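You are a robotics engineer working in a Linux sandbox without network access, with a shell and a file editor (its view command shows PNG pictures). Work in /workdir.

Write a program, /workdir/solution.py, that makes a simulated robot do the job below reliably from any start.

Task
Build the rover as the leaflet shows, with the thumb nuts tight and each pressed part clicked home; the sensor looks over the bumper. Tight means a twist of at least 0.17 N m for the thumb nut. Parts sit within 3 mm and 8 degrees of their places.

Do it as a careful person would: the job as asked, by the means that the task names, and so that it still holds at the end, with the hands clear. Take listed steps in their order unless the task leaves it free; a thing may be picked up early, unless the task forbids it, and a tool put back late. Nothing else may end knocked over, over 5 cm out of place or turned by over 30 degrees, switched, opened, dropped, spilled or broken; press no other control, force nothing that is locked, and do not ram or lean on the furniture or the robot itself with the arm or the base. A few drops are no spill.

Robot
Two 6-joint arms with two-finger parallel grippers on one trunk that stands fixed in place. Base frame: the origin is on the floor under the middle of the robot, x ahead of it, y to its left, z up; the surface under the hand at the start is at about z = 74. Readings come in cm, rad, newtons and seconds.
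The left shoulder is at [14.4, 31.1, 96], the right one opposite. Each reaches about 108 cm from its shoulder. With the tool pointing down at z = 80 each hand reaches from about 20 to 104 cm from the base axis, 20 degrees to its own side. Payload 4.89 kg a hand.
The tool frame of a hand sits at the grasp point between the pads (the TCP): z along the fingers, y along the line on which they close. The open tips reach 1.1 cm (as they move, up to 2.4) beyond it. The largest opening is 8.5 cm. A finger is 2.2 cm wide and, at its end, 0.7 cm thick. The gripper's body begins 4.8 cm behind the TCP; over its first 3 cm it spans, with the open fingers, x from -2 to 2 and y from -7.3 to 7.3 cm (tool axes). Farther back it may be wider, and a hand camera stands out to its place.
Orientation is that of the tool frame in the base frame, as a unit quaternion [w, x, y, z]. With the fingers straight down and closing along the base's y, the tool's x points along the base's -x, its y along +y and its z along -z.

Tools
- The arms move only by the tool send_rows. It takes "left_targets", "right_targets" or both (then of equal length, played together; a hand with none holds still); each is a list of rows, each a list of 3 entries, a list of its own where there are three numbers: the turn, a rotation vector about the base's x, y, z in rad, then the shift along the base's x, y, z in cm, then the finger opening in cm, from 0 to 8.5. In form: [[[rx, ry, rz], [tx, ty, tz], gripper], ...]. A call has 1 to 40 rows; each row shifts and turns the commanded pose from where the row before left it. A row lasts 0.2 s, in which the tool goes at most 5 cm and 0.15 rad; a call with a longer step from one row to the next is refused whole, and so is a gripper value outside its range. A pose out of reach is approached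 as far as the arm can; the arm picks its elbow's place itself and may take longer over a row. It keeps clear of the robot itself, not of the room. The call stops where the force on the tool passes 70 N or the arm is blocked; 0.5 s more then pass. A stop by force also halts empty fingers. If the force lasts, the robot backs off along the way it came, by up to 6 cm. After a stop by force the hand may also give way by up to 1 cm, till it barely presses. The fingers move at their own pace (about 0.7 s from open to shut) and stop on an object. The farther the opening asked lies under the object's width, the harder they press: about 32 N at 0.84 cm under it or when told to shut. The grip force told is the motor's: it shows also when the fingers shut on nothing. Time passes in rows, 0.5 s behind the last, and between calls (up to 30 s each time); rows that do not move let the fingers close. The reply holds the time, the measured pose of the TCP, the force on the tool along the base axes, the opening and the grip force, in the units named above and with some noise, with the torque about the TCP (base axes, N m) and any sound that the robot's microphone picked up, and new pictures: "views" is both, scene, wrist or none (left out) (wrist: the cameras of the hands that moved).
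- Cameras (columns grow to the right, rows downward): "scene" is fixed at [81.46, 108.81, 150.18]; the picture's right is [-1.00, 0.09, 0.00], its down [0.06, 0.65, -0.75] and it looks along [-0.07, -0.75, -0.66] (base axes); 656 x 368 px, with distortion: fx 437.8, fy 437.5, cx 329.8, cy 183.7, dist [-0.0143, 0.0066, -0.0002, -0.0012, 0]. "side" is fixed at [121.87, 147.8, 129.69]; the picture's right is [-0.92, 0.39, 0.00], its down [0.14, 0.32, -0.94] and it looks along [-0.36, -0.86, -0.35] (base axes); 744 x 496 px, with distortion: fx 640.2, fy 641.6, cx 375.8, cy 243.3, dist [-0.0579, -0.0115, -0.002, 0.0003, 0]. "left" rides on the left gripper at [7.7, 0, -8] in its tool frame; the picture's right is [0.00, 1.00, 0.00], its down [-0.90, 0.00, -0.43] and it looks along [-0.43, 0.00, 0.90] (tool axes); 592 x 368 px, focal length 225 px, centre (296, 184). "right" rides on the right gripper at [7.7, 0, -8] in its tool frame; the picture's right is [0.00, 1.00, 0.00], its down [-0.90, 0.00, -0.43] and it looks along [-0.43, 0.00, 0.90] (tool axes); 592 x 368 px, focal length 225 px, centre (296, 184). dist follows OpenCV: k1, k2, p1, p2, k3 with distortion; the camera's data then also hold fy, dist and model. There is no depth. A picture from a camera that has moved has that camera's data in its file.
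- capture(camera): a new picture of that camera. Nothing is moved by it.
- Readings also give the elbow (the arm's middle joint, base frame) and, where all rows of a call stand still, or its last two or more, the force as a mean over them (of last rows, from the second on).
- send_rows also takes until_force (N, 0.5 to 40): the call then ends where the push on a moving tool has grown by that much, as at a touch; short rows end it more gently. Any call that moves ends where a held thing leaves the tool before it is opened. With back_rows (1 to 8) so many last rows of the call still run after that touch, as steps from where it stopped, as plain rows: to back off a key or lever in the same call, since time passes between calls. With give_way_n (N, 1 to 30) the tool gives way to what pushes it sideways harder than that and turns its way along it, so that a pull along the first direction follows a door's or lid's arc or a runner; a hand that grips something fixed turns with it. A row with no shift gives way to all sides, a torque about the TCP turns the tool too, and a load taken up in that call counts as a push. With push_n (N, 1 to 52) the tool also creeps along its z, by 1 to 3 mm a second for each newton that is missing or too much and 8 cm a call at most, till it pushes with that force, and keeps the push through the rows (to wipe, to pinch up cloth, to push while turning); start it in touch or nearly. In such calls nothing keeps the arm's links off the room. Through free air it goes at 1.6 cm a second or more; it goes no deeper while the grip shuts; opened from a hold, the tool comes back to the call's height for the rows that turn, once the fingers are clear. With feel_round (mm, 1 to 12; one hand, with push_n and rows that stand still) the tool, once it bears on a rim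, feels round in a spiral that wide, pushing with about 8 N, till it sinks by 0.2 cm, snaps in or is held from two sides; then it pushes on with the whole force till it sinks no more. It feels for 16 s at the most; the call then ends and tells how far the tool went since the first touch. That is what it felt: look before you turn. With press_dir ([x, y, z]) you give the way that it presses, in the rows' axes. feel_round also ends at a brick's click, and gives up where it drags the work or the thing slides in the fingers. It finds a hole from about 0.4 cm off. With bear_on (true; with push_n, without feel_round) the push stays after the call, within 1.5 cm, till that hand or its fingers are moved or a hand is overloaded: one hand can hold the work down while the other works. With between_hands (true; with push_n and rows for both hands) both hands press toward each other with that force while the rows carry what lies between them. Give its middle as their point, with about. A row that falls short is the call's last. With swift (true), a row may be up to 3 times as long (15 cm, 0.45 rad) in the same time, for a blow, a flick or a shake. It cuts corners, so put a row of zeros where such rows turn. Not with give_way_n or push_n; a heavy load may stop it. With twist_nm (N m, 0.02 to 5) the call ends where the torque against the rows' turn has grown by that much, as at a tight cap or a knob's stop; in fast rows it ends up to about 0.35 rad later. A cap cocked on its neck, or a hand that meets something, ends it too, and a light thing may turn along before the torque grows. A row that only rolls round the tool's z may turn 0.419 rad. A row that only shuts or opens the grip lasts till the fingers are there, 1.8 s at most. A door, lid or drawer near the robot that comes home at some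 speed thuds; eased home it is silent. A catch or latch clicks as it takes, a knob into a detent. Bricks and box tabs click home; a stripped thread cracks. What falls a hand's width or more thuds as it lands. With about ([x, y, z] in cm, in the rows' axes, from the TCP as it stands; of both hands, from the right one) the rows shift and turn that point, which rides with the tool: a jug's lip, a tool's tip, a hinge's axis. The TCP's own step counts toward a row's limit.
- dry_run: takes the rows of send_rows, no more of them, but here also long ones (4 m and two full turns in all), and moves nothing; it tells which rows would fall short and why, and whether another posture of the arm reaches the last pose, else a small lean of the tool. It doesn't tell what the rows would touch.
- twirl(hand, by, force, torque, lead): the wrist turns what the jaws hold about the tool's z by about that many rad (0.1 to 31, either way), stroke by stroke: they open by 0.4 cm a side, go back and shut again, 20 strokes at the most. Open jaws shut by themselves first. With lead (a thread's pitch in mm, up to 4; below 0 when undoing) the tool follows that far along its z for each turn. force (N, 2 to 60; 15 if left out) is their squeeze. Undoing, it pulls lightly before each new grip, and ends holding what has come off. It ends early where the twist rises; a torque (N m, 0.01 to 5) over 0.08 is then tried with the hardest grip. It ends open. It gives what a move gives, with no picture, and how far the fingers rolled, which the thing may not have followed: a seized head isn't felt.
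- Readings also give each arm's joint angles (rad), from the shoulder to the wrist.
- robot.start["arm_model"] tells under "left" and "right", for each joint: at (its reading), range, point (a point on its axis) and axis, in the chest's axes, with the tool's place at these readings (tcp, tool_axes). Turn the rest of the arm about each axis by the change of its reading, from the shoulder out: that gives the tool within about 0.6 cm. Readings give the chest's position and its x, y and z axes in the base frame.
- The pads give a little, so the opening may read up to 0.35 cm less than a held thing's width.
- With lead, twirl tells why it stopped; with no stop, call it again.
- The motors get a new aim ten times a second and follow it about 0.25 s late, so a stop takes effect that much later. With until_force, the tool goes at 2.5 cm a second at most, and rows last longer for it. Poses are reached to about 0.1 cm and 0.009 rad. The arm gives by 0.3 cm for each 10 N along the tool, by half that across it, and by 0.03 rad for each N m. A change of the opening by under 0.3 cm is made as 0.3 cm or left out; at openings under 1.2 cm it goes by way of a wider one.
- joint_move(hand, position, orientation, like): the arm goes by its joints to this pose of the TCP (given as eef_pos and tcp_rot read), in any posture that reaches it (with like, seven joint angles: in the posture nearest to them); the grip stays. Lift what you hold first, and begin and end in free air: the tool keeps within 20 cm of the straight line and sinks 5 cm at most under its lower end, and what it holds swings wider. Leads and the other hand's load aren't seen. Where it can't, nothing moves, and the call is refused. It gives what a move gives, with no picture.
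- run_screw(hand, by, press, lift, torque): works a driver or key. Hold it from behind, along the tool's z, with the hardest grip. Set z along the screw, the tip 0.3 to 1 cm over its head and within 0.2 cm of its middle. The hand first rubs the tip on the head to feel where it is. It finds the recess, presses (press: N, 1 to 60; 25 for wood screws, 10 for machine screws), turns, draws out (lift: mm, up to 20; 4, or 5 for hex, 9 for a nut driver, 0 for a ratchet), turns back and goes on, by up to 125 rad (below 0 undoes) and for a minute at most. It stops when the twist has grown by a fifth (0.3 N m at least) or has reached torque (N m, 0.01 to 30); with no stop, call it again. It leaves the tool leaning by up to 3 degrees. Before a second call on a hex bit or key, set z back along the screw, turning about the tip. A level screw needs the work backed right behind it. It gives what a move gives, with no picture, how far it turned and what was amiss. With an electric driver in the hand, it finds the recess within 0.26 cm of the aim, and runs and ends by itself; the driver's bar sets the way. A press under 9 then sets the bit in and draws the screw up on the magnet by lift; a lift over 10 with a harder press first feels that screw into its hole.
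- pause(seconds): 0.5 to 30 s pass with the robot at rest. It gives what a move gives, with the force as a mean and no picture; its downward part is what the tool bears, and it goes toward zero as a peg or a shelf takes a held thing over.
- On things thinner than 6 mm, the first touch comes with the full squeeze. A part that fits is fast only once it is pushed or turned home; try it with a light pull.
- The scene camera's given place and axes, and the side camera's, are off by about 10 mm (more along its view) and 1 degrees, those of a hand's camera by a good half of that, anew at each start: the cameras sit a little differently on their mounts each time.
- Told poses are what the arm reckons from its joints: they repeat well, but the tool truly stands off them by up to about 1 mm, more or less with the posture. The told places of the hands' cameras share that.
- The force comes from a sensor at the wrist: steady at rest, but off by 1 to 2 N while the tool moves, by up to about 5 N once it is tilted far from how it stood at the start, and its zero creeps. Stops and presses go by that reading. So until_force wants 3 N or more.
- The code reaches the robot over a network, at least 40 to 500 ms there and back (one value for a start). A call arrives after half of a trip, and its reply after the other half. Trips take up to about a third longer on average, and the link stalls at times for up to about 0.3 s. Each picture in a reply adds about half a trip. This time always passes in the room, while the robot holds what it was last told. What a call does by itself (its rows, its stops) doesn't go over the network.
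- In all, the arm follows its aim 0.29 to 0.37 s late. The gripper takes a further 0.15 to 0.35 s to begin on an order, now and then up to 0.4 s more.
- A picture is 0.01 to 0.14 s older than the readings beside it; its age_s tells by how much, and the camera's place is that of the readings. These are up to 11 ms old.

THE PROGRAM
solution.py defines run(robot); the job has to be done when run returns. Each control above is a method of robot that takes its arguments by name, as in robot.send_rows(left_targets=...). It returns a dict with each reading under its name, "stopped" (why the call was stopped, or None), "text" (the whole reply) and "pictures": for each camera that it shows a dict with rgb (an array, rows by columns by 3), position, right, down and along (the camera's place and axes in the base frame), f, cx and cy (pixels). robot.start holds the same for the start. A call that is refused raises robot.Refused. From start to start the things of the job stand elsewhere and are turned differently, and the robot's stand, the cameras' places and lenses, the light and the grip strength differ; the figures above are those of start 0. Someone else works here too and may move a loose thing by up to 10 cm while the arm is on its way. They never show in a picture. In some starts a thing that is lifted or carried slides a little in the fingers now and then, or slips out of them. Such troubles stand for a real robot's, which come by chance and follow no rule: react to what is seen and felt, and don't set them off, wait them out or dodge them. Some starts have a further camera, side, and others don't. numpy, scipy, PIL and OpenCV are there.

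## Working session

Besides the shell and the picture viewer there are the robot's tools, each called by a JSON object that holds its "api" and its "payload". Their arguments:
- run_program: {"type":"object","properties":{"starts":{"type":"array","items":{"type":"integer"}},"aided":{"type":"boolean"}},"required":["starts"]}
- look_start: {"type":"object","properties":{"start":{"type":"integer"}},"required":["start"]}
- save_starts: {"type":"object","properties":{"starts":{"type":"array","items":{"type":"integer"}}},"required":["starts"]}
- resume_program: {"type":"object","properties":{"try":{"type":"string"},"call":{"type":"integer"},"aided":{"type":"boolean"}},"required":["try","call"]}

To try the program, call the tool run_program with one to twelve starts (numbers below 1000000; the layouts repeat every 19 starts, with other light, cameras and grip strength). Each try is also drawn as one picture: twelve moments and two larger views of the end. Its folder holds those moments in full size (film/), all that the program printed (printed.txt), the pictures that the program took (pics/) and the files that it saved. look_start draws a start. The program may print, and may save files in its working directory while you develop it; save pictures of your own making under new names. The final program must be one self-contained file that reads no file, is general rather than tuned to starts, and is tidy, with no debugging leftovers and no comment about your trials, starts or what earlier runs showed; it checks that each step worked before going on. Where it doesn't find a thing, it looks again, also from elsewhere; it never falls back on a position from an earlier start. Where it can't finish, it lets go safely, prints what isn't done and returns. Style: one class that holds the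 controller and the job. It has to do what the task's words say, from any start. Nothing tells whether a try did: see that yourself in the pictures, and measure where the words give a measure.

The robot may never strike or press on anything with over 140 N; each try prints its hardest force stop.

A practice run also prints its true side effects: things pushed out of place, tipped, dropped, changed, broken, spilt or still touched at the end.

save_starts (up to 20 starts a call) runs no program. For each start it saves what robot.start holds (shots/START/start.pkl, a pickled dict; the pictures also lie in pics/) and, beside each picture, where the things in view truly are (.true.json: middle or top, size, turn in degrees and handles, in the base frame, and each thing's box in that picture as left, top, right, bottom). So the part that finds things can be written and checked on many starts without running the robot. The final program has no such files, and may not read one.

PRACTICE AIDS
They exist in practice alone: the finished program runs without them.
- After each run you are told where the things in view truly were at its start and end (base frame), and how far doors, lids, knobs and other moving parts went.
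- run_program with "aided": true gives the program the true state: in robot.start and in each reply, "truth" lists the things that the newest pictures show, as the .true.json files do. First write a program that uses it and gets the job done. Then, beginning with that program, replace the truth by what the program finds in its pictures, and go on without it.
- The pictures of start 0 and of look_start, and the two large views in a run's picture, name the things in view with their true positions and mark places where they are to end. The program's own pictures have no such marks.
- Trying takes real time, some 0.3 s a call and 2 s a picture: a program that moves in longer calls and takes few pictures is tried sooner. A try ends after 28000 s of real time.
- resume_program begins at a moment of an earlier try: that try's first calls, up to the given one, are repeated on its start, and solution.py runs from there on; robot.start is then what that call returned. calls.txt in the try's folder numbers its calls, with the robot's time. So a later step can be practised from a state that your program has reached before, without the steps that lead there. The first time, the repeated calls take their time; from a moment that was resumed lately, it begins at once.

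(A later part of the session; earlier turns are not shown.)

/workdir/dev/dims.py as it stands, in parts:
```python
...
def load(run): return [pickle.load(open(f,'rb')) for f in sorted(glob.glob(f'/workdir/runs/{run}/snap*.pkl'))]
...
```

```bash
cd /workdir; ls runs; grep -h STOP runs/*/printed.txt | cut -c1-100 | sort | uniq -c | sort -rn | head -5
```

```text
002_start0
003_start0
004_start0
005_start1
005_start10
005_start11
005_start12
005_start2
005_start3
005_start4
005_start5
005_start6
005_start7
005_start8
005_start9
      3 STOP stopped in row 14 (left hand): the force on the tool changed by as much as was asked; the comma
      2 STOP stopped in row 15 (left hand): the force on the tool changed by as much as was asked; the comma
      1 STOP stopped in row 28 (left hand): the force on the tool changed by as much as was asked; the comma
      1 STOP stopped in row 22 (left hand): the force on the tool changed by as much as was asked; the comma
      1 STOP stopped in row 20 (left hand): the force on the tool changed by as much as was asked; the comma
```

```bash
cd /workdir && ls dev && cat dev/base.py dev/core.py
```

```text
ba0.py
base.py
core.py
d1.pkl
d1.py
d2.py
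d3.pkl
d3.py
dims.py
e1.py
e2.py
e3.py
e4.py
geo.py
kin0.py
models_dev.py
mont.py
ortho.py
track.py
import pickle, time, os
import numpy as np, cv2
from scipy.spatial.transform import Rotation as Rot
def unit(v):
    v=np.asarray(v,float); return v/np.linalg.norm(v)
def Rz(a): return Rot.from_rotvec([0,0,a]).as_matrix()
def down(yaw, lean=0.0):
    # yaw: direction in which the camera looks; lean>0: fingers point toward that direction
    return Rz(yaw)@Rot.from_rotvec([0,-lean,0]).as_matrix()@np.diag([-1.,1,-1])
CAM=np.array([7.7,0,-8.]); CAMR=np.array([[0,1,0],[-0.9024,0,-0.4308],[-0.4308,0,0.9024]]).T
class B:
    def __init__(s,robot):
        s.r=robot; s.last=robot.start; s.n=0; s.grip={h:min(8.5,robot.start[h+'_finger_gap']) for h in('left','right')}
        s.cmd={h:s.pose(h) for h in('left','right')}
    def pose(s,h):
        q=s.last[h+'_tcp_rot']
        return np.array(s.last[h+'_eef_pos']),Rot.from_quat([q[1],q[2],q[3],q[0]]).as_matrix()
    def call(s,name,**k):
        r=getattr(s.r,name)(**k)
        if 'left_eef_pos' in r or 'right_eef_pos' in r:
            s.last={**s.last,**r}
        if r.get('stopped'): print('STOP',r['stopped'])
        return r
    def go(s,h,p,R=None,g=None,step=4.5,show=False,**k):
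        p0,R0=s.pose(h); R=R0 if R is None else R; p=np.array(p,float)
        if g is not None: s.grip[h]=g
        rv=Rot.from_matrix(R@R0.T).as_rotvec(); d=p-p0
        n=int(max(1,np.ceil(np.linalg.norm(d)/step),np.ceil(np.linalg.norm(rv)/0.14)))
        rows=[[list(rv/n),list(d/n),s.grip[h]]]*n
        for i in range(0,n,40):
            r=s.call('send_rows',**{h+'_targets':rows[i:i+40]},**k)
            if show: print(r['text'])
            if r['stopped']: break
        p1,R1=s.pose(h)
        print('go',h,np.round(p,2),'err',np.round(p1-p,2),np.round(Rot.from_matrix(R1@R.T).as_rotvec(),3),'t',s.last['t'])
        return r
    def snap(s,cam,name=None):
        r=s.call('capture',camera=cam)
        p=dict(r['pictures'][cam]); p['truth']=r.get('truth')
        for h in('left','right'):
            p['pose_'+h]=s.pose(h)
        p['last']={k:v for k,v in s.last.items() if k not in('pictures','text')}
        pickle.dump(p,open(f'snap_{s.n:03d}_{name or cam}.pkl','wb')); s.n+=1
        return p
    def campose(s,c,along,up=(0,0,1)):
        a=unit(along); r=unit(np.cross(a,up)); d=np.cross(a,r)
        R=np.array([r,d,a]).T@CAMR.T
        return np.array(c)-R@CAM,R
def ik(h,p,R):
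    """joint angles (q0,q1,q3,q4,q5,q6) and reach margin"""
    p=np.array(p,float); R=np.array(R)
    if h=='right':
        M=np.diag([1,-1,1.]); p=M@p; R=M@R@M
    c=p-24.2*R[:,2]-np.array([6,42,96.])
    phi=np.arctan2(c[1],c[0])+np.arcsin(13.4/np.hypot(c[0],c[1]))
    c=Rz(-phi)@c; R=Rz(-phi)@R; z=R[:,2]
    q5=np.arccos(-z[1]); psi=np.arctan2(-z[0],-z[2])
    a=np.array([np.cos(psi),0,-np.sin(psi)])
    w=c-10*a; d=np.hypot(w[0],w[2])
    q3=np.arccos(np.clip((d*d-42.5**2-39.2**2)/(2*42.5*39.2),-1,1))
    q1=np.arctan2(w[0],w[2])-np.arctan2(39.2*np.sin(q3),42.5+39.2*np.cos(q3))
    q6=np.arctan2(-a@R[:,1]*1.0,-a@R[:,0])
    return np.array([-phi,q1,q3,q1+q3-psi,q5,q6]),81.7-d
def viewpose(t,d,az,lean,up=0.0):
    """tool pose with target t at distance d on the ray 'up' rad above the optical axis"""
    R=down(np.radians(az),np.radians(lean))
    ray=R@CAMR@np.array([0,-np.sin(up),np.cos(up)])
    return np.array(t)-ray*d-R@CAM,R
import numpy as np
import cv2
from scipy.spatial.transform import Rotation

X, Y, Z = np.eye(3)


# ---------------------------------------------------------------- frames

def unit(v):
    v = np.asarray(v, float)
    return v / np.linalg.norm(v)


def frame(shift=(0, 0, 0), turn=(0, 0, 0)):
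    """4 x 4 transform from a shift and a rotation vector."""
    T = np.eye(4)
    T[:3, :3] = Rotation.from_rotvec(np.asarray(turn, float)).as_matrix()
    T[:3, 3] = shift
    return T


def upright(x, y, z, yaw=0.0):
    return frame((x, y, z), (0, 0, yaw))


def inverse(T):
    out = np.eye(4)
    out[:3, :3] = T[:3, :3].T
    out[:3, 3] = -T[:3, :3].T @ T[:3, 3]
    return out


def apply(T, points):
    return np.asarray(points, float) @ T[:3, :3].T + T[:3, 3]


def rotvec(T):
    return Rotation.from_matrix(T[:3, :3]).as_rotvec()


def heading(v):
    return float(np.arctan2(v[1], v[0]))


def wrap(angle, period=2 * np.pi):
    return (angle + period / 2) % period - period / 2


def shifted(T, shift):
    out = T.copy()
    out[:3, 3] += shift
    return out


# ---------------------------------------------------------------- shapes

def outline(width, depth, radius=0.0):
    """Rectangle with rounded corners, counter-clockwise."""
    points = []
    for k, (sx, sy) in enumerate(((1, 1), (-1, 1), (-1, -1), (1, -1))):
        for a in (k + np.linspace(0, 1, 5 if radius else 1)) * np.pi / 2:
            points.append((sx * (width / 2 - radius) + radius * np.cos(a),
                           sy * (depth / 2 - radius) + radius * np.sin(a)))
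    return np.array(points)


def block(colour, x, y, z, radius=0.0, bevel=0.0):
    """Box between the given limits, with round upright corners and a bevelled top."""
    width, depth = abs(x[1] - x[0]), abs(y[1] - y[0])
    levels = [(z[0], 0), (z[1] - bevel, 0)] + ([(z[1], bevel)] if bevel else [])
    rings = []
    for height, inset in levels:
        ring = outline(width - 2 * inset, depth - 2 * inset, radius and max(radius - inset, 0.02))
        rings.append(np.c_[ring + [np.mean(x), np.mean(y)], np.full(len(ring), height)])
    return colour, np.array(rings)


def turned(colour, profile, at=(0, 0, 0), axis=2, sides=20):
    """Solid of revolution from (height, radius) pairs along one of the axes."""
    a = np.arange(sides) * 2 * np.pi / sides
    rings = np.array([np.c_[r * np.cos(a), r * np.sin(a), np.full(sides, h)] for h, r in profile])
    return colour, np.roll(rings, axis + 1, axis=2) + at


def spot(colour, x, y, z, radius):
    return turned(colour, [(z, radius), (z + 0.004, radius)], (x, y, 0), sides=16)


class Shape:
    """A union of coloured convex solids: their planes for ray casting and their edges."""

    def __init__(self, solids):
        planes, ends, faces, owner, self.first, self.colours = [], [], [], [], [], []
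        for index, (colour, rings) in enumerate(solids):
            m, n, _ = rings.shape
            after = np.roll(rings, -1, axis=1)
            normal = np.cross(after[1:] - rings[:-1], rings[1:] - after[:-1]).reshape(-1, 3)
            caps = [np.cross(rings[i] - rings[i, 0], after[i] - rings[i, 0]).sum(0) for i in (0, -1)]
            normal = np.vstack([normal, caps])
            point = np.vstack([rings[:-1].reshape(-1, 3), rings[0, 0], rings[-1, 0]])
            normal /= np.linalg.norm(normal, axis=1, keepdims=True)
            normal *= np.sign((normal * (point - rings.mean((0, 1)))).sum(1))[:, None]
            first = sum(map(len, planes))
            side = first + np.arange((m - 1) * n).reshape(m - 1, n)
            stack = np.vstack([np.full(n, side.max() + 1), side, np.full(n, side.max() + 2)])
            planes.append(np.c_[normal, (normal * point).sum(1)])
            ends += [np.stack([rings, after], 2).reshape(-1, 2, 3),
                     np.stack([rings[:-1], rings[1:]], 2).reshape(-1, 2, 3)]
            faces += [np.c_[stack[:-1].ravel(), stack[1:].ravel()],
                      np.c_[side.ravel(), np.roll(side, 1, axis=1).ravel()]]
            owner += [index] * ((2 * m - 1) * n)
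            self.first.append(first)
            self.colours.append(colour)
        self.planes, self.ends, self.faces = np.vstack(planes), np.vstack(ends), np.vstack(faces)
        self.owner = np.array(owner)
        self.sharp = np.prod(self.planes[self.faces, :3], axis=1).sum(1) < 0.5
        self.middles = np.array([rings.mean((0, 1)) for _, rings in solids])
        self.radii = np.array([np.linalg.norm(rings - middle, axis=2).max()
                               for (_, rings), middle in zip(solids, self.middles)])
        self.low, self.high = self.ends.min((0, 1)), self.ends.max((0, 1))
        self.first.append(len(self.planes))

    def cast(self, origin, rays):
        """Distance, solid and plane of the first hit of each unit ray (inf, -1, -1 for a miss)."""
        depth = np.full(len(rays), np.inf)
        solid, plane = np.full((2, len(rays)), -1)
        toward = self.middles - origin
        near = (toward ** 2).sum(1) - (rays @ toward.T) ** 2 < self.radii ** 2
        room = self.planes[:, 3] - self.planes[:, :3] @ origin
        for k in np.flatnonzero(near.any(0)):
            which, part = np.flatnonzero(near[:, k]), slice(self.first[k], self.first[k + 1])
            slope = rays[which] @ self.planes[part, :3].T + 1e-12
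            t = room[part] / slope
            enter = np.where(slope < 0, t, -np.inf)
            t_in = enter.max(1)
            hit = (t_in > 0) & (t_in < np.where(slope > 0, t, np.inf).min(1)) & (t_in < depth[which])
            which = which[hit]
            depth[which], solid[which], plane[which] = t_in[hit], k, self.first[k] + enter[hit].argmax(1)
        return depth, solid, plane
```

```bash
cd /workdir && cat dev/track.py dev/models_dev.py dev/e4.py dev/mont.py
```

```text
from core import *

LENS = frame((7.7, 0, -8))
LENS[:3, :3] = np.array([[0, 1, 0], [-0.9018, 0, -0.4322], [-0.4322, 0, 0.9018]]).T


class Thing:
    def __init__(self, kind, shape, pose):
        self.kind, self.shape, self.pose = kind, shape, pose


class View:
    """One picture with its camera; mount is the correction of the told camera frame."""

    def __init__(self, picture, mount, gap=8.5):
        axes = np.array([picture['right'], picture['down'], picture['along']], float).T
        self.told = np.eye(4)
        self.told[:3, :3] = Rotation.from_matrix(axes).as_matrix()
        self.told[:3, 3] = picture['position']
        self.mount, self.gap = mount, gap
        self.centre = np.array([picture['cx'], picture['cy']]) - 0.5
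        self.focal = float(picture['f'])
        self.rgb = picture['rgb'].astype(np.float32)
        self.opponent = self.rgb @ np.array([[.3, .5, -.17], [.59, -.42, -.33], [.11, -.08, .5]], np.float32)
        self.size = np.array(self.rgb.shape[1::-1])

    @property
    def pose(self):
        return self.told @ frame(self.mount[:3], self.mount[3:6])

    @property
    def f(self):
        return self.focal * (1 + self.mount[6])

    def project(self, points):
        q = apply(inverse(self.pose), points)
        return q[..., :2] / np.maximum(q[..., 2:], 0.1) * self.f + self.centre

    def rays(self, pixels):
        q = np.c_[(np.atleast_2d(pixels) - self.centre) / self.f, np.ones(len(np.atleast_2d(pixels)))]
        return (q / np.linalg.norm(q, axis=1, keepdims=True)) @ self.pose[:3, :3].T

    def at_height(self, pixels, z):
        rays, eye = self.rays(pixels), self.pose[:3, 3]
        return eye + rays * (z - eye[2]) / np.minimum(rays[:, 2:], -1e-3)

    def open_at(self, pixels):
        u, v = pixels.T
        inside = (u > 4) & (v > 4) & (u < self.size[0] - 5) & (v < self.size[1] - 5)
        return inside & (v < 300) & ~((v > 218) & (abs(u - 296) > 80))

    def trace(self, pixels, things):
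        """What the rays of these pixels meet first: distance, thing, solid and normal."""
        rays, eye = self.rays(pixels), self.pose[:3, 3]
        depth, normal = np.full(len(rays), np.inf), np.zeros((len(rays), 3))
        index, solid = np.full((2, len(rays)), -1)
        for k, thing in enumerate(things):
            R = thing.pose[:3, :3]
            d, s, plane = thing.shape.cast((eye - thing.pose[:3, 3]) @ R, rays @ R)
            hit = d < depth
            depth[hit], index[hit], solid[hit] = d[hit], k, s[hit]
            normal[hit] = thing.shape.planes[plane[hit], :3] @ R.T
        return depth, index, solid, normal


def sample(image, pixels):
    pixels = pixels.astype(np.float32)
    return cv2.remap(image, pixels[..., 0], pixels[..., 1], cv2.INTER_LINEAR, borderMode=cv2.BORDER_REPLICATE)


class Edges:
    """Points on the edges of a thing that a view should show, and the edges found near them."""

    def __init__(self, view, thing, others=(), spacing=2.5):
        self.view, self.thing, shape = view, thing, thing.shape
        eye = apply(inverse(thing.pose), view.pose[:3, 3])
        facing = (shape.planes[:, :3] @ eye > shape.planes[:, 3])[shape.faces]
        rim = facing[:, 0] != facing[:, 1]
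        edge = np.flatnonzero(rim | (facing.all(1) & shape.sharp))
        ends = view.project(apply(thing.pose, shape.ends[edge]))
        length = np.minimum(np.linalg.norm(ends[:, 1] - ends[:, 0], axis=1), 700) + 1e-6
        run = np.cumsum(length)
        marks = np.arange(spacing / 2, run[-1], spacing)
        k = np.searchsorted(run, marks)
        edge, part = edge[k], 1 - (run[k] - marks) / length[k]
        points = shape.ends[edge, 0] + part[:, None] * (shape.ends[edge, 1] - shape.ends[edge, 0])
        pixels = view.project(apply(thing.pose, points))
        normal = (ends[k, 1] - ends[k, 0])[:, ::-1] * [1, -1] / length[k, None]
        middle = view.project(apply(thing.pose, shape.middles[shape.owner[edge]]))
        normal *= np.where(((pixels - middle) * normal).sum(1) < 0, -1, 1)[:, None]
        things = [thing] + [t for t in others if t is not thing]
        n = len(edge)
        depth, index, solid, slope = view.trace(np.vstack([pixels - 0.6 * normal, pixels + 0.6 * normal]), things)
        colours = np.array(['table'] + [c for t in things for c in t.shape.colours])
        first = np.cumsum([1] + [len(t.shape.colours) for t in things])
        colour = colours[np.where(index < 0, 0, first[index] + solid)]
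        own = (index == 0) & (solid == np.tile(shape.owner[edge], 2))
        distance = np.linalg.norm(points - eye, axis=1)
        same = colour[:n] == colour[n:]
        keep = (view.open_at(pixels) & own[:n] & np.where(rim[edge], depth[n:] > distance - 0.15, own[n:])
                & ~(same & ((slope[:n] * slope[n:]).sum(1) > 0.6)))
        self.edge, self.part = edge[keep], part[keep]
        self.points, self.pixels, self.normal = points[keep], pixels[keep], normal[keep]
        self.inner, self.outer = colour[:n][keep], colour[n:][keep]
        self.trust = np.where(same[keep], 0.35, 1.0)

    def search(self, reach):
        """Rate every half pixel along each normal as the place of the edge."""
        self.steps = np.arange(-reach - 2, reach + 2.1, 0.5)
        if not len(self.points):
            self.score = self.place = np.zeros((0, len(self.steps)))
            return self
        line = self.pixels[:, None] + self.steps[:, None] * self.normal[:, None]
        along = (self.normal[:, ::-1] * [1, -1])[:, None]
        profile = sum(sample(self.view.opponent, line + k * along) for k in (-1, 0, 1)) / 3
        step = np.zeros(profile.shape[:2], np.float32)
        step[:, 2:-2] = np.linalg.norm(profile[:, 3:-1] + profile[:, 4:] - profile[:, 1:-3] - profile[:, :-4], axis=2) / 2
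        before, after = np.roll(step, 1, axis=1), np.roll(step, -1, axis=1)
        peak = (step > before) & (step >= after)
        peak[:, :3] = peak[:, -3:] = False
        self.place = self.steps + peak * 0.25 * (after - before) / np.maximum(2 * step - before - after, 1e-3)
        strongest = cv2.dilate(step, np.ones((1, 11), np.uint8))
        self.score = peak * step ** 2 / (step ** 2 + 12 ** 2) * (step / (strongest + 1e-3)) ** 0.7
        return self

    def gradient(self):
        """Shift of each point along its normal per step of the thing's pose (6) and of the mount (7)."""
        T = inverse(self.view.pose) @ self.thing.pose
        q = apply(T, self.points)
        slant = (self.normal * q[:, :2]).sum(1) / q[:, 2]
        a = np.c_[self.normal, -slant] * self.view.f / q[:, 2:]
        b = a @ T[:3, :3]
        return np.c_[b, np.cross(self.points, b), -a, -np.cross(q, a), slant * self.view.f]

    def match(self, shift, sigma):
        """For the points moved by shift: way to the likeliest edge, and its weight."""
        gap = self.place - shift[:, None]
        weight = self.score * np.exp(-0.5 * (gap / sigma) ** 2)
        best = weight.argmax(1)[:, None] if len(gap) else np.zeros((0, 1), int)
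        return np.take_along_axis(gap, best, 1)[:, 0], np.take_along_axis(weight, best, 1)[:, 0] * self.trust
from core import *
D=dict(
 ch_w=5.95,ch_f=-8.7,ch_r=9.4,ch_top=1.5,ch_bot=1.2,stud_x=4.6,stud_y=-4.6,stud_ry=8.3,stud_r=0.2,thr_r=0.25,thr_z=5.4,stud_top=6.9,
 pin_x=3.0,pin_y=-7.6,pin_r=0.25,pin_top=2.4,fl_y=1.25,fl_z=1.7,cb_x=0.5,cb_y=1.55,cb_z=3.1,ce_x=1.05,ce_z=2.4,
 wall_x0=3.4,wall_x1=5.7,wall_y0=1.25,wall_y1=1.55,wall_z=2.7,end_x0=5.7,end_x1=5.95,end_z=2.3,g_x0=3.3,g_x1=3.6,g_x2=5.5,g_x3=5.8,g_y=2.1,g_z=2.2,
 b_x0=3.6,b_x1=3.9,b_gap=1.45,b_y0=2.75,b_y1=3.05,b_y2=6.6,b_y3=6.9,b_z=2.1,
 m_back=-3.4,m_cap=-3.05,m_capr=1.15,m_canr=1.2,m_g0=-0.45,m_g1=1.7,m_gw=1.2,m_boss=2.3,m_bossr=0.5,m_tip=3.4,m_shr=0.2,
 c_w=0.9,c_y=2.1,c_in=1.72,c_z=3.06,c_zin=2.7,
 w_r=2.75,w_w=0.9,w_hub=2.2,w_cap=0.87,w_hole=0.25,w_hz=0.01,w_cz=0.02,
 ba_x=3.5,ba_y=1.7,ba_z=2.2,ba_r=0.4,ba_b=0.15,ba_lx=2.1,ba_ly=1.1,ba_l0=-2.1,
 bu_x=5.5,bu_y=1.1,bu_z=2.2,bu_r=0.5,
 sp_r=0.8,sp_z=3.6,sp_h=0.3,
 d_x=5.7,d_y0=-7.8,d_y1=7.8,d_z=0.4,d_r=1.0,d_hr=0.3,d_hx=4.6,d_hy=-6.3,d_hry=6.6,h_x=2.0,h_y0=0.0,h_y1=1.2,h_z=1.2,h_b=0.1,s_x=1.0,s_y0=-6.9,s_y1=-6.3,s_z=1.0,
 pg_x=-4.1,pg_y=5.8,pg_r=0.6,pg_z=1.2,an_x=4.2,an_y=5.8,an_r=0.3,an_z=1.5,
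 n_r=1.2,n_z=1.2,n_h=0.28,
 se_x=1.9,se_y=0.7,se_z=2.2,se_r=0.2,se_ex=1.0,se_ez=1.2,se_er=0.7,se_ey=1.2,se_dr=0.55,
 co_x=2.4,co_y=2.2,co_z=2.0,co_r=0.25,co_sx=1.9,co_s0=-0.1,co_s1=1.8,co_bx=1.2,co_by=-1.25,co_br=0.33,
 a_r0=0.8,a_z0=0.9,a_r1=0.55,a_z1=2.6,a_z2=3.0,a_r2=0.3,a_z3=6.2,a_r3=0.25,
 be_r0=1.05,be_z0=0.9,be_r1=1.0,be_z1=2.4,be_r2=0.75,be_z2=2.9,be_r3=0.3,be_z3=3.1)
class NS:
    def __init__(s,d): s.__dict__.update(d)
def chassis(d):
    d=NS(d); T=d.ch_top
    S=[block('metal',(-d.ch_w,d.ch_w),(d.ch_f,d.ch_r),(d.ch_bot,T)),
       block('black',(-d.end_x0,d.end_x0),(-d.fl_y,d.fl_y),(T,d.fl_z)),
       block('black',(-d.cb_x,d.cb_x),(-d.cb_y,d.cb_y),(T,d.cb_z))]
    for x,y in((-d.stud_x,d.stud_y),(d.stud_x,d.stud_y),(0,d.stud_ry)):
        S+=[turned('steel',[(T,d.stud_r),(d.thr_z,d.stud_r)],(x,y,0),sides=12),
            turned('steel',[(d.thr_z,d.thr_r),(d.stud_top-0.15,d.thr_r),(d.stud_top,d.thr_r-0.1)],(x,y,0),sides=12)]
    for s in(-1,1):
        S+=[turned('steel',[(T,d.pin_r),(d.pin_top-0.1,d.pin_r),(d.pin_top,d.pin_r-0.08)],(s*d.pin_x,d.pin_y,0),sides=12),
            block('black',(s*d.end_x0,s*d.end_x1),(-d.fl_y,d.fl_y),(T,d.end_z)),
            block('black',(-d.ce_x,d.ce_x),(s*d.wall_y0,s*d.cb_y),(T,d.ce_z)),
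            block('black',(s*d.b_x0,s*d.b_x1),(d.b_y0,d.b_y3),(T,d.b_z)),
            block('black',(s*d.b_gap,s*d.b_x0),(d.b_y0,d.b_y1),(T,d.b_z)),
            block('black',(s*d.b_gap,s*d.b_x0),(d.b_y2,d.b_y3),(T,d.b_z))]
        for t in(-1,1):
            S+=[block('black',(s*d.wall_x0,s*d.wall_x1),(t*d.wall_y0,t*d.wall_y1),(T,d.wall_z)),
                block('black',(s*d.g_x0,s*d.g_x1),(t*d.wall_y1,t*d.g_y),(T,d.g_z)),
                block('black',(s*d.g_x2,s*d.g_x3),(t*d.wall_y1,t*d.g_y),(T,d.g_z))]
    return Shape(S)
def motor(d):
    d=NS(d); a=(0,0,1.2)
    return Shape([turned('black',[(d.m_back,d.m_capr),(d.m_cap,d.m_capr)],a,0),turned('metal',[(d.m_cap,d.m_canr),(d.m_g0,d.m_canr)],a,0),
      block('yellow',(d.m_g0,d.m_g1),(-d.m_gw,d.m_gw),(0,2*d.m_gw)),turned('brass',[(d.m_g1,d.m_bossr),(d.m_boss,d.m_bossr)],a,0,12),turned('steel',[(d.m_boss,d.m_shr),(d.m_tip,d.m_shr)],a,0,12)])
def clip(d):
    d=NS(d); x=(-d.c_w,d.c_w)
    return Shape([block('orange',x,(-d.c_y,d.c_y),(d.c_zin,d.c_z))]+[block('orange',x,(s*d.c_in,s*d.c_y),(0,d.c_zin)) for s in(-1,1)])
def wheel(d):
    d=NS(d); w=d.w_w
    return Shape([turned('black',[(-w,d.w_r),(w,d.w_r)],axis=0,sides=28),turned('white',[(-w-d.w_hz,d.w_hub),(w+d.w_hz,d.w_hub)],axis=0,sides=28),
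      turned('orange',[(w,d.w_cap),(w+d.w_hz+d.w_cz,d.w_cap)],axis=0),turned('hole',[(-w-d.w_hz-.01,d.w_hole),(-w,d.w_hole)],axis=0,sides=12)])
def battery(d):
    d=NS(d)
    return Shape([block('green',(-d.ba_x,d.ba_x),(-d.ba_y,d.ba_y),(0,d.ba_z),d.ba_r,d.ba_b),block('label',(d.ba_l0,d.ba_lx),(-d.ba_ly,d.ba_ly),(d.ba_z,d.ba_z+.004))])
def bumper(d):
    d=NS(d); return Shape([block('red',(-d.bu_x,d.bu_x),(-d.bu_y,d.bu_y),(0,d.bu_z),d.bu_r)])
def spacer(d):
    d=NS(d); return Shape([turned('white',[(0,d.sp_r),(d.sp_z,d.sp_r)]),spot('hole',0,0,d.sp_z,d.sp_h)])
def deck(d):
    d=NS(d); T=d.d_z
    return Shape([block('purple',(-d.d_x,d.d_x),(d.d_y0,d.d_y1),(0,T),d.d_r),block('black',(-d.h_x,d.h_x),(d.h_y0,d.h_y1),(T,d.h_z),0,d.h_b),block('black',(-d.s_x,d.s_x),(d.s_y0,d.s_y1),(T,d.s_z),0,d.h_b),
      turned('white',[(T,d.pg_r),(d.pg_z-.1,d.pg_r),(d.pg_z,d.pg_r-.1)],(d.pg_x,d.pg_y,0)),turned('brass',[(T,d.an_r),(d.an_z-.1,d.an_r),(d.an_z,d.an_r-.1)],(d.an_x,d.an_y,0),sides=12)]+
      [spot('hole',x,y,T,d.d_hr) for x,y in((-d.d_hx,d.d_hy),(d.d_hx,d.d_hy),(0,d.d_hry))])
def nut(d):
    d=NS(d); return Shape([turned('brass',[(0,d.n_r),(d.n_z,d.n_r)]),spot('hole',0,0,d.n_z,d.n_h)])
def sensor(d):
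    d=NS(d); S=[block('teal',(-d.se_x,d.se_x),(-d.se_y,d.se_y),(0,d.se_z),d.se_r)]
    for s in(-1,1):
        S+=[turned('steel',[(-d.se_ey,d.se_er),(-d.se_y,d.se_er)],(s*d.se_ex,0,d.se_ez),1,16),turned('black',[(-d.se_ey-.005,d.se_dr),(-d.se_ey,d.se_dr)],(s*d.se_ex,0,d.se_ez),1,16)]
    return Shape(S)
def controller(d):
    d=NS(d); T=d.co_z
    return Shape([block('white',(-d.co_x,d.co_x),(-d.co_y,d.co_y),(0,T),d.co_r),block('screen',(-d.co_sx,d.co_sx),(d.co_s0,d.co_s1),(T,T+.004))]+[spot(c,k*d.co_bx,d.co_by,T,d.co_br) for k,c in((-1,'green'),(0,'black'),(1,'red'))])
def antenna(d):
    d=NS(d); return Shape([turned('brass',[(0,d.a_r0),(d.a_z0,d.a_r0)]),turned('black',[(d.a_z0,d.a_r1),(d.a_z1,d.a_r1),(d.a_z2,d.a_r2)],sides=16),turned('black',[(d.a_z2,d.a_r2),(d.a_z3-.12,d.a_r3),(d.a_z3,d.a_r3-.12)],sides=16)])
def beacon(d):
    d=NS(d); return Shape([turned('black',[(0,d.be_r0),(d.be_z0,d.be_r0)]),turned('amber',[(d.be_z0,d.be_r1),(d.be_z1,d.be_r1),(d.be_z2,d.be_r2),(d.be_z3,d.be_r3)])])
MAKE=dict(chassis=chassis,motor=motor,clip=clip,wheel=wheel,battery=battery,bumper=bumper,spacer=spacer,deck=deck,nut=nut,sensor=sensor,controller=controller,antenna=antenna,beacon=beacon)
def run(robot):
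    b=B(robot); r=np.radians
    ch=[t for t in robot.start['truth'] if 'chassis' in t['name']][0]['centre']; ch[2]=75.5
    b.go('right',[42,-40,108])
    for p,a in(((55,15,105),-45),((80,42,105),-30)):
        b.go('left',p,down(r(a))); b.snap('left','high')
    for az,lean,d in((-100,10,20),(-20,-8,21),(10,30,20),(100,10,20)):
        p,R=viewpose(ch,d,az,lean,0.15); p[2]=max(p[2],86); b.go('left',p,R); b.snap('left','cal')
    for p,a,l in(((84,42,93),20,0),((96,52,92),5,20),((80,40,93),-45,0),((66,22,93),-45,0),((52,8,93),-45,0)):
        b.go('left',p,down(r(a),r(l))); b.snap('left','low')
import sys,pickle,cv2,numpy as np
# mont.py out cols scale files...
out,cols,sc=sys.argv[1],int(sys.argv[2]),float(sys.argv[3])
crop=None; fs=sys.argv[4:]
if fs[0].startswith('crop='):
    crop=list(map(int,fs[0][5:].split(','))); fs=fs[1:]
ims=[]
for f in fs:
    im=pickle.load(open(f,'rb'))['rgb'][:,:,::-1] if f.endswith('pkl') else cv2.imread(f)
    if crop: im=im[crop[1]:crop[3],crop[0]:crop[2]]
    im=cv2.resize(im,None,fx=sc,fy=sc,interpolation=cv2.INTER_CUBIC if sc>=1 else cv2.INTER_AREA)
    if ims: im=cv2.resize(im,ims[0].shape[1::-1])
    cv2.putText(im,f.split('/')[-1][:-4].replace('snap_',''),(4,14),0,0.5,(0,0,255),1)
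    ims.append(im)
while len(ims)%cols: ims.append(np.zeros_like(ims[0]))
cv2.imwrite(out,np.vstack([np.hstack(ims[i:i+cols]) for i in range(0,len(ims),cols)]))
```

```bash
cd /workdir && ls start0/pics shots/0 runs && python3 - <<'E'
import pickle,json
s=pickle.load(open('shots/0/start.pkl','rb'))
print(s.keys())
for t in s.get('truth',[]): print(t)
D=pickle.load(open('dev/d3.pkl','rb'))[0]
print({k:round(float(v),2) for k,v in D.items()})
E
cat dev/dims.py; python3 dev/mont.py /tmp/a.png 3 1 runs/005_start1/snap*.pkl
```

```text
runs:
002_start0
003_start0
004_start0
005_start1
005_start10
005_start11
005_start12
005_start2
005_start3
005_start4
005_start5
005_start6
005_start7
005_start8
005_start9

shots/0:
pics
start.pkl

start0/pics:
000_left.json
000_left.png
000_right.json
000_right.png
000_scene.json
000_scene.png
000_side.json
000_side.png
dict_keys(['stopped', 'text', 't', 'left_eef_pos', 'left_tcp_rot', 'left_contact_force', 'left_wrist_torque', 'left_finger_gap', 'left_grip_force', 'left_joint angles', 'left_elbow', 'right_eef_pos', 'right_tcp_rot', 'right_contact_force', 'right_wrist_torque', 'right_finger_gap', 'right_grip_force', 'right_joint angles', 'right_elbow', 'chest position', 'chest axes', 'pictures', 'arm_model'])
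{'ch_w': 5.95, 'ch_f': -8.66, 'ch_r': 9.35, 'ch_top': 1.5, 'ch_bot': 1.25, 'stud_x': 4.61, 'stud_y': -4.61, 'stud_ry': 8.21, 'stud_r': 0.22, 'thr_r': 0.24, 'thr_z': 5.21, 'stud_top': 6.97, 'pin_x': 3.01, 'pin_y': -7.52, 'pin_r': 0.28, 'pin_top': 2.67, 'fl_y': 1.24, 'fl_z': 1.64, 'cb_x': 0.52, 'cb_y': 1.63, 'cb_z': 2.85, 'ce_x': 1.08, 'ce_z': 2.36, 'wall_x0': 3.43, 'wall_x1': 5.65, 'wall_y0': 1.27, 'wall_y1': 1.64, 'wall_z': 2.66, 'end_x0': 5.7, 'end_x1': 5.94, 'end_z': 2.08, 'g_x0': 3.27, 'g_x1': 3.53, 'g_x2': 5.49, 'g_x3': 5.76, 'g_y': 2.13, 'g_z': 2.18, 'b_x0': 3.63, 'b_x1': 3.88, 'b_gap': 1.44, 'b_y0': 2.63, 'b_y1': 2.88, 'b_y2': 6.54, 'b_y3': 6.79, 'b_z': 2.28, 'm_back': -3.4, 'm_cap': -3.08, 'm_capr': 1.18, 'm_canr': 1.21, 'm_g0': -0.63, 'm_g1': 1.5, 'm_gw': 1.2, 'm_boss': 2.17, 'm_bossr': 0.2, 'm_tip': 3.26, 'm_shr': 0.12, 'c_w': 0.9, 'c_y': 2.08, 'c_in': 1.74, 'c_z': 3.11, 'c_zin': 2.73, 'w_r': 2.8, 'w_w': 0.83, 'w_hub': 2.2, 'w_cap': 0.91, 'w_hole': 0.26, 'w_hz': 0.01, 'w_cz': 0.02, 'ba_x': 3.33, 'ba_y': 1.63, 'ba_z': 2.23, 'ba_r': 0.4, 'ba_b': 0.15, 'ba_lx': 2.19, 'ba_ly': 1.17, 'ba_l0': -2.09, 'bu_x': 5.6, 'bu_y': 1.09, 'bu_z': 2.2, 'bu_r': 0.5, 'sp_r': 0.8, 'sp_z': 3.66, 'sp_h': 0.29, 'd_x': 5.8, 'd_y0': -7.8, 'd_y1': 7.79, 'd_z': 0.4, 'd_r': 0.8, 'd_hr': 0.32, 'd_hx': 4.61, 'd_hy': -6.32, 'd_hry': 6.5, 'h_x': 1.99, 'h_y0': -0.3, 'h_y1': 0.89, 'h_z': 1.47, 'h_b': 0.1, 's_x': 1.09, 's_y0': -6.81, 's_y1': -6.23, 's_z': 1.25, 'pg_x': -4.21, 'pg_y': 5.69, 'pg_r': 0.59, 'pg_z': 1.31, 'an_x': 4.19, 'an_y': 5.72, 'an_r': 0.27, 'an_z': 1.32, 'n_r': 1.22, 'n_z': 1.22, 'n_h': 0.25, 'se_x': 2.09, 'se_y': 0.79, 'se_z': 2.82, 'se_r': 0.29, 'se_ex': 1.15, 'se_ez': 1.82, 'se_er': 0.75, 'se_ey': 1.29, 'se_dr': 0.59, 'co_x': 2.8, 'co_y': 2.37, 'co_z': 2.08, 'co_r': 0.27, 'co_sx':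 2.18, 'co_s0': -0.19, 'co_s1': 1.97, 'co_bx': 1.4, 'co_by': -1.31, 'co_br': 0.37, 'a_r0': 1.05, 'a_z0': 1.04, 'a_r1': 0.72, 'a_z1': 3.26, 'a_z2': 3.78, 'a_r2': 0.43, 'a_z3': 7.59, 'a_r3': 0.33, 'be_r0': 1.14, 'be_z0': 0.99, 'be_r1': 1.09, 'be_z1': 2.33, 'be_r2': 0.88, 'be_z2': 3.07, 'be_r3': 0.3, 'be_z3': 3.3}
import sys,pickle,glob,json,os
from track import *
from models_dev import *
np.set_printoptions(precision=3,suppress=True,linewidth=150)
def load(run): return [pickle.load(open(f,'rb')) for f in sorted(glob.glob(f'/workdir/runs/{run}/snap*.pkl'))]
def overlay(view,things,box=None,sc=4,fitted=True):
    es=[Edges(view,t,things,1.5).search(3) for t in things]
    if box is None:
        p=es[0].pixels; lo=np.maximum(p.min(0)-8,0).astype(int); hi=(p.max(0)+8).astype(int); box=(*lo,*hi)
    im=view.rgb[box[1]:box[3],box[0]:box[2],::-1]; im=(255*(im/255)**.7).astype(np.uint8)
    if sc>20: sc=sc/max(im.shape[:2])
    im=cv2.resize(im,None,fx=sc,fy=sc,interpolation=cv2.INTER_CUBIC)
    for e in es:
        g,w=e.match(np.zeros(len(e.points)),.7)
        for p,k in zip(e.pixels,w/e.trust):
            cv2.circle(im,tuple((((p-box[:2]+.5)*sc-.5)*16).astype(int)),16,(0,255,0) if k>.3 else (0,0,255),-1,cv2.LINE_AA,4)
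    return im
def tile(ims,cols,path):
    h=max(i.shape[0] for i in ims); w=max(i.shape[1] for i in ims)
    ims=[cv2.copyMakeBorder(i,0,h-i.shape[0],0,w-i.shape[1],0) for i in ims]
    while len(ims)%cols: ims.append(np.zeros_like(ims[0]))
    cv2.imwrite(path,np.vstack([np.hstack(ims[i:i+cols]) for i in range(0,len(ims),cols)]))
def joint(items,V,D,keys,mount,sig=(3,2,1.5,1,.7,.7),cal=True,dsig=.15,others=()):
    """items: (thing, view indices, free 6-mask)"""
    D0=dict(D); things=[i[0] for i in items]+list(others)
    for s in sig:
        kinds={t.kind for t in things}; sh={k:MAKE[k](D) for k in kinds}
        for t in things: t.shape=sh[t.kind]
        dE={}
        for j,k in enumerate(keys):
            for kind in kinds:
                e=(MAKE[kind]({**D,k:D[k]+1e-3}).ends-sh[kind].ends)/1e-3
                if abs(e).max()>0: dE[kind,j]=e
        n=6*len(items)+7+len(keys); blocks=[]
        for i,(t,vs,free) in enumerate(items):
            for v in vs:
                e=Edges(V[v],t,things,2).search(max(2,2.5*s)); G=e.gradient(); J=np.zeros((len(G),n))
                J[:,6*i:6*i+6]=G[:,:6]*free; J[:,6*len(items):6*len(items)+7]=G[:,6:]*cal
                for (kind,j),d in dE.items():
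                    if kind==t.kind: J[:,6*len(items)+7+j]=(G[:,:3]*(d[e.edge,0]*(1-e.part[:,None])+d[e.edge,1]*e.part[:,None])).sum(1)
                blocks.append((e,J))
        x=np.zeros(n); P=np.r_[np.full(6*len(items)+7,1e-2),np.full(len(keys),1/dsig**2)]; x0=np.r_[np.zeros(6*len(items)+7),[D0[k]-D[k] for k in keys]]
        for it in range(5):
            A=np.diag(P); b=P*(x0-x); sw=sr=0
            for e,J in blocks:
                g,w=e.match(J@x,s); A+=J.T@(J*w[:,None]); b+=J.T@(w*g); sw+=w.sum(); sr+=(w*g*g).sum()
            x+=np.linalg.solve(A,b)
        for i,(t,vs,free) in enumerate(items): t.pose=t.pose@frame(x[6*i:6*i+3],x[6*i+3:6*i+6])
        mount+=x[6*len(items):6*len(items)+7]
        for j,k in enumerate(keys): D[k]+=x[6*len(items)+7+j]
    sd=np.sqrt(np.diag(np.linalg.inv(A)))[6*len(items)+7:]
    print('rms',np.sqrt(sr/sw),'mount',mount.round(4))
    if keys: print(' '.join(f'{k}={D[k]:.2f}'+('?' if e>.03 else '') for k,e in zip(keys,sd)))
    for t,_,_ in items: print(t.kind,t.pose[:3,3],np.degrees(heading(t.pose[:3,0])).round(2),t.pose[:2,2],end='; ')
    print()
FLAT=np.array([1,1,0,0,0,1.]); ROUND=np.array([1,1,0,0,0,0.]); ALL=np.ones(6)
```

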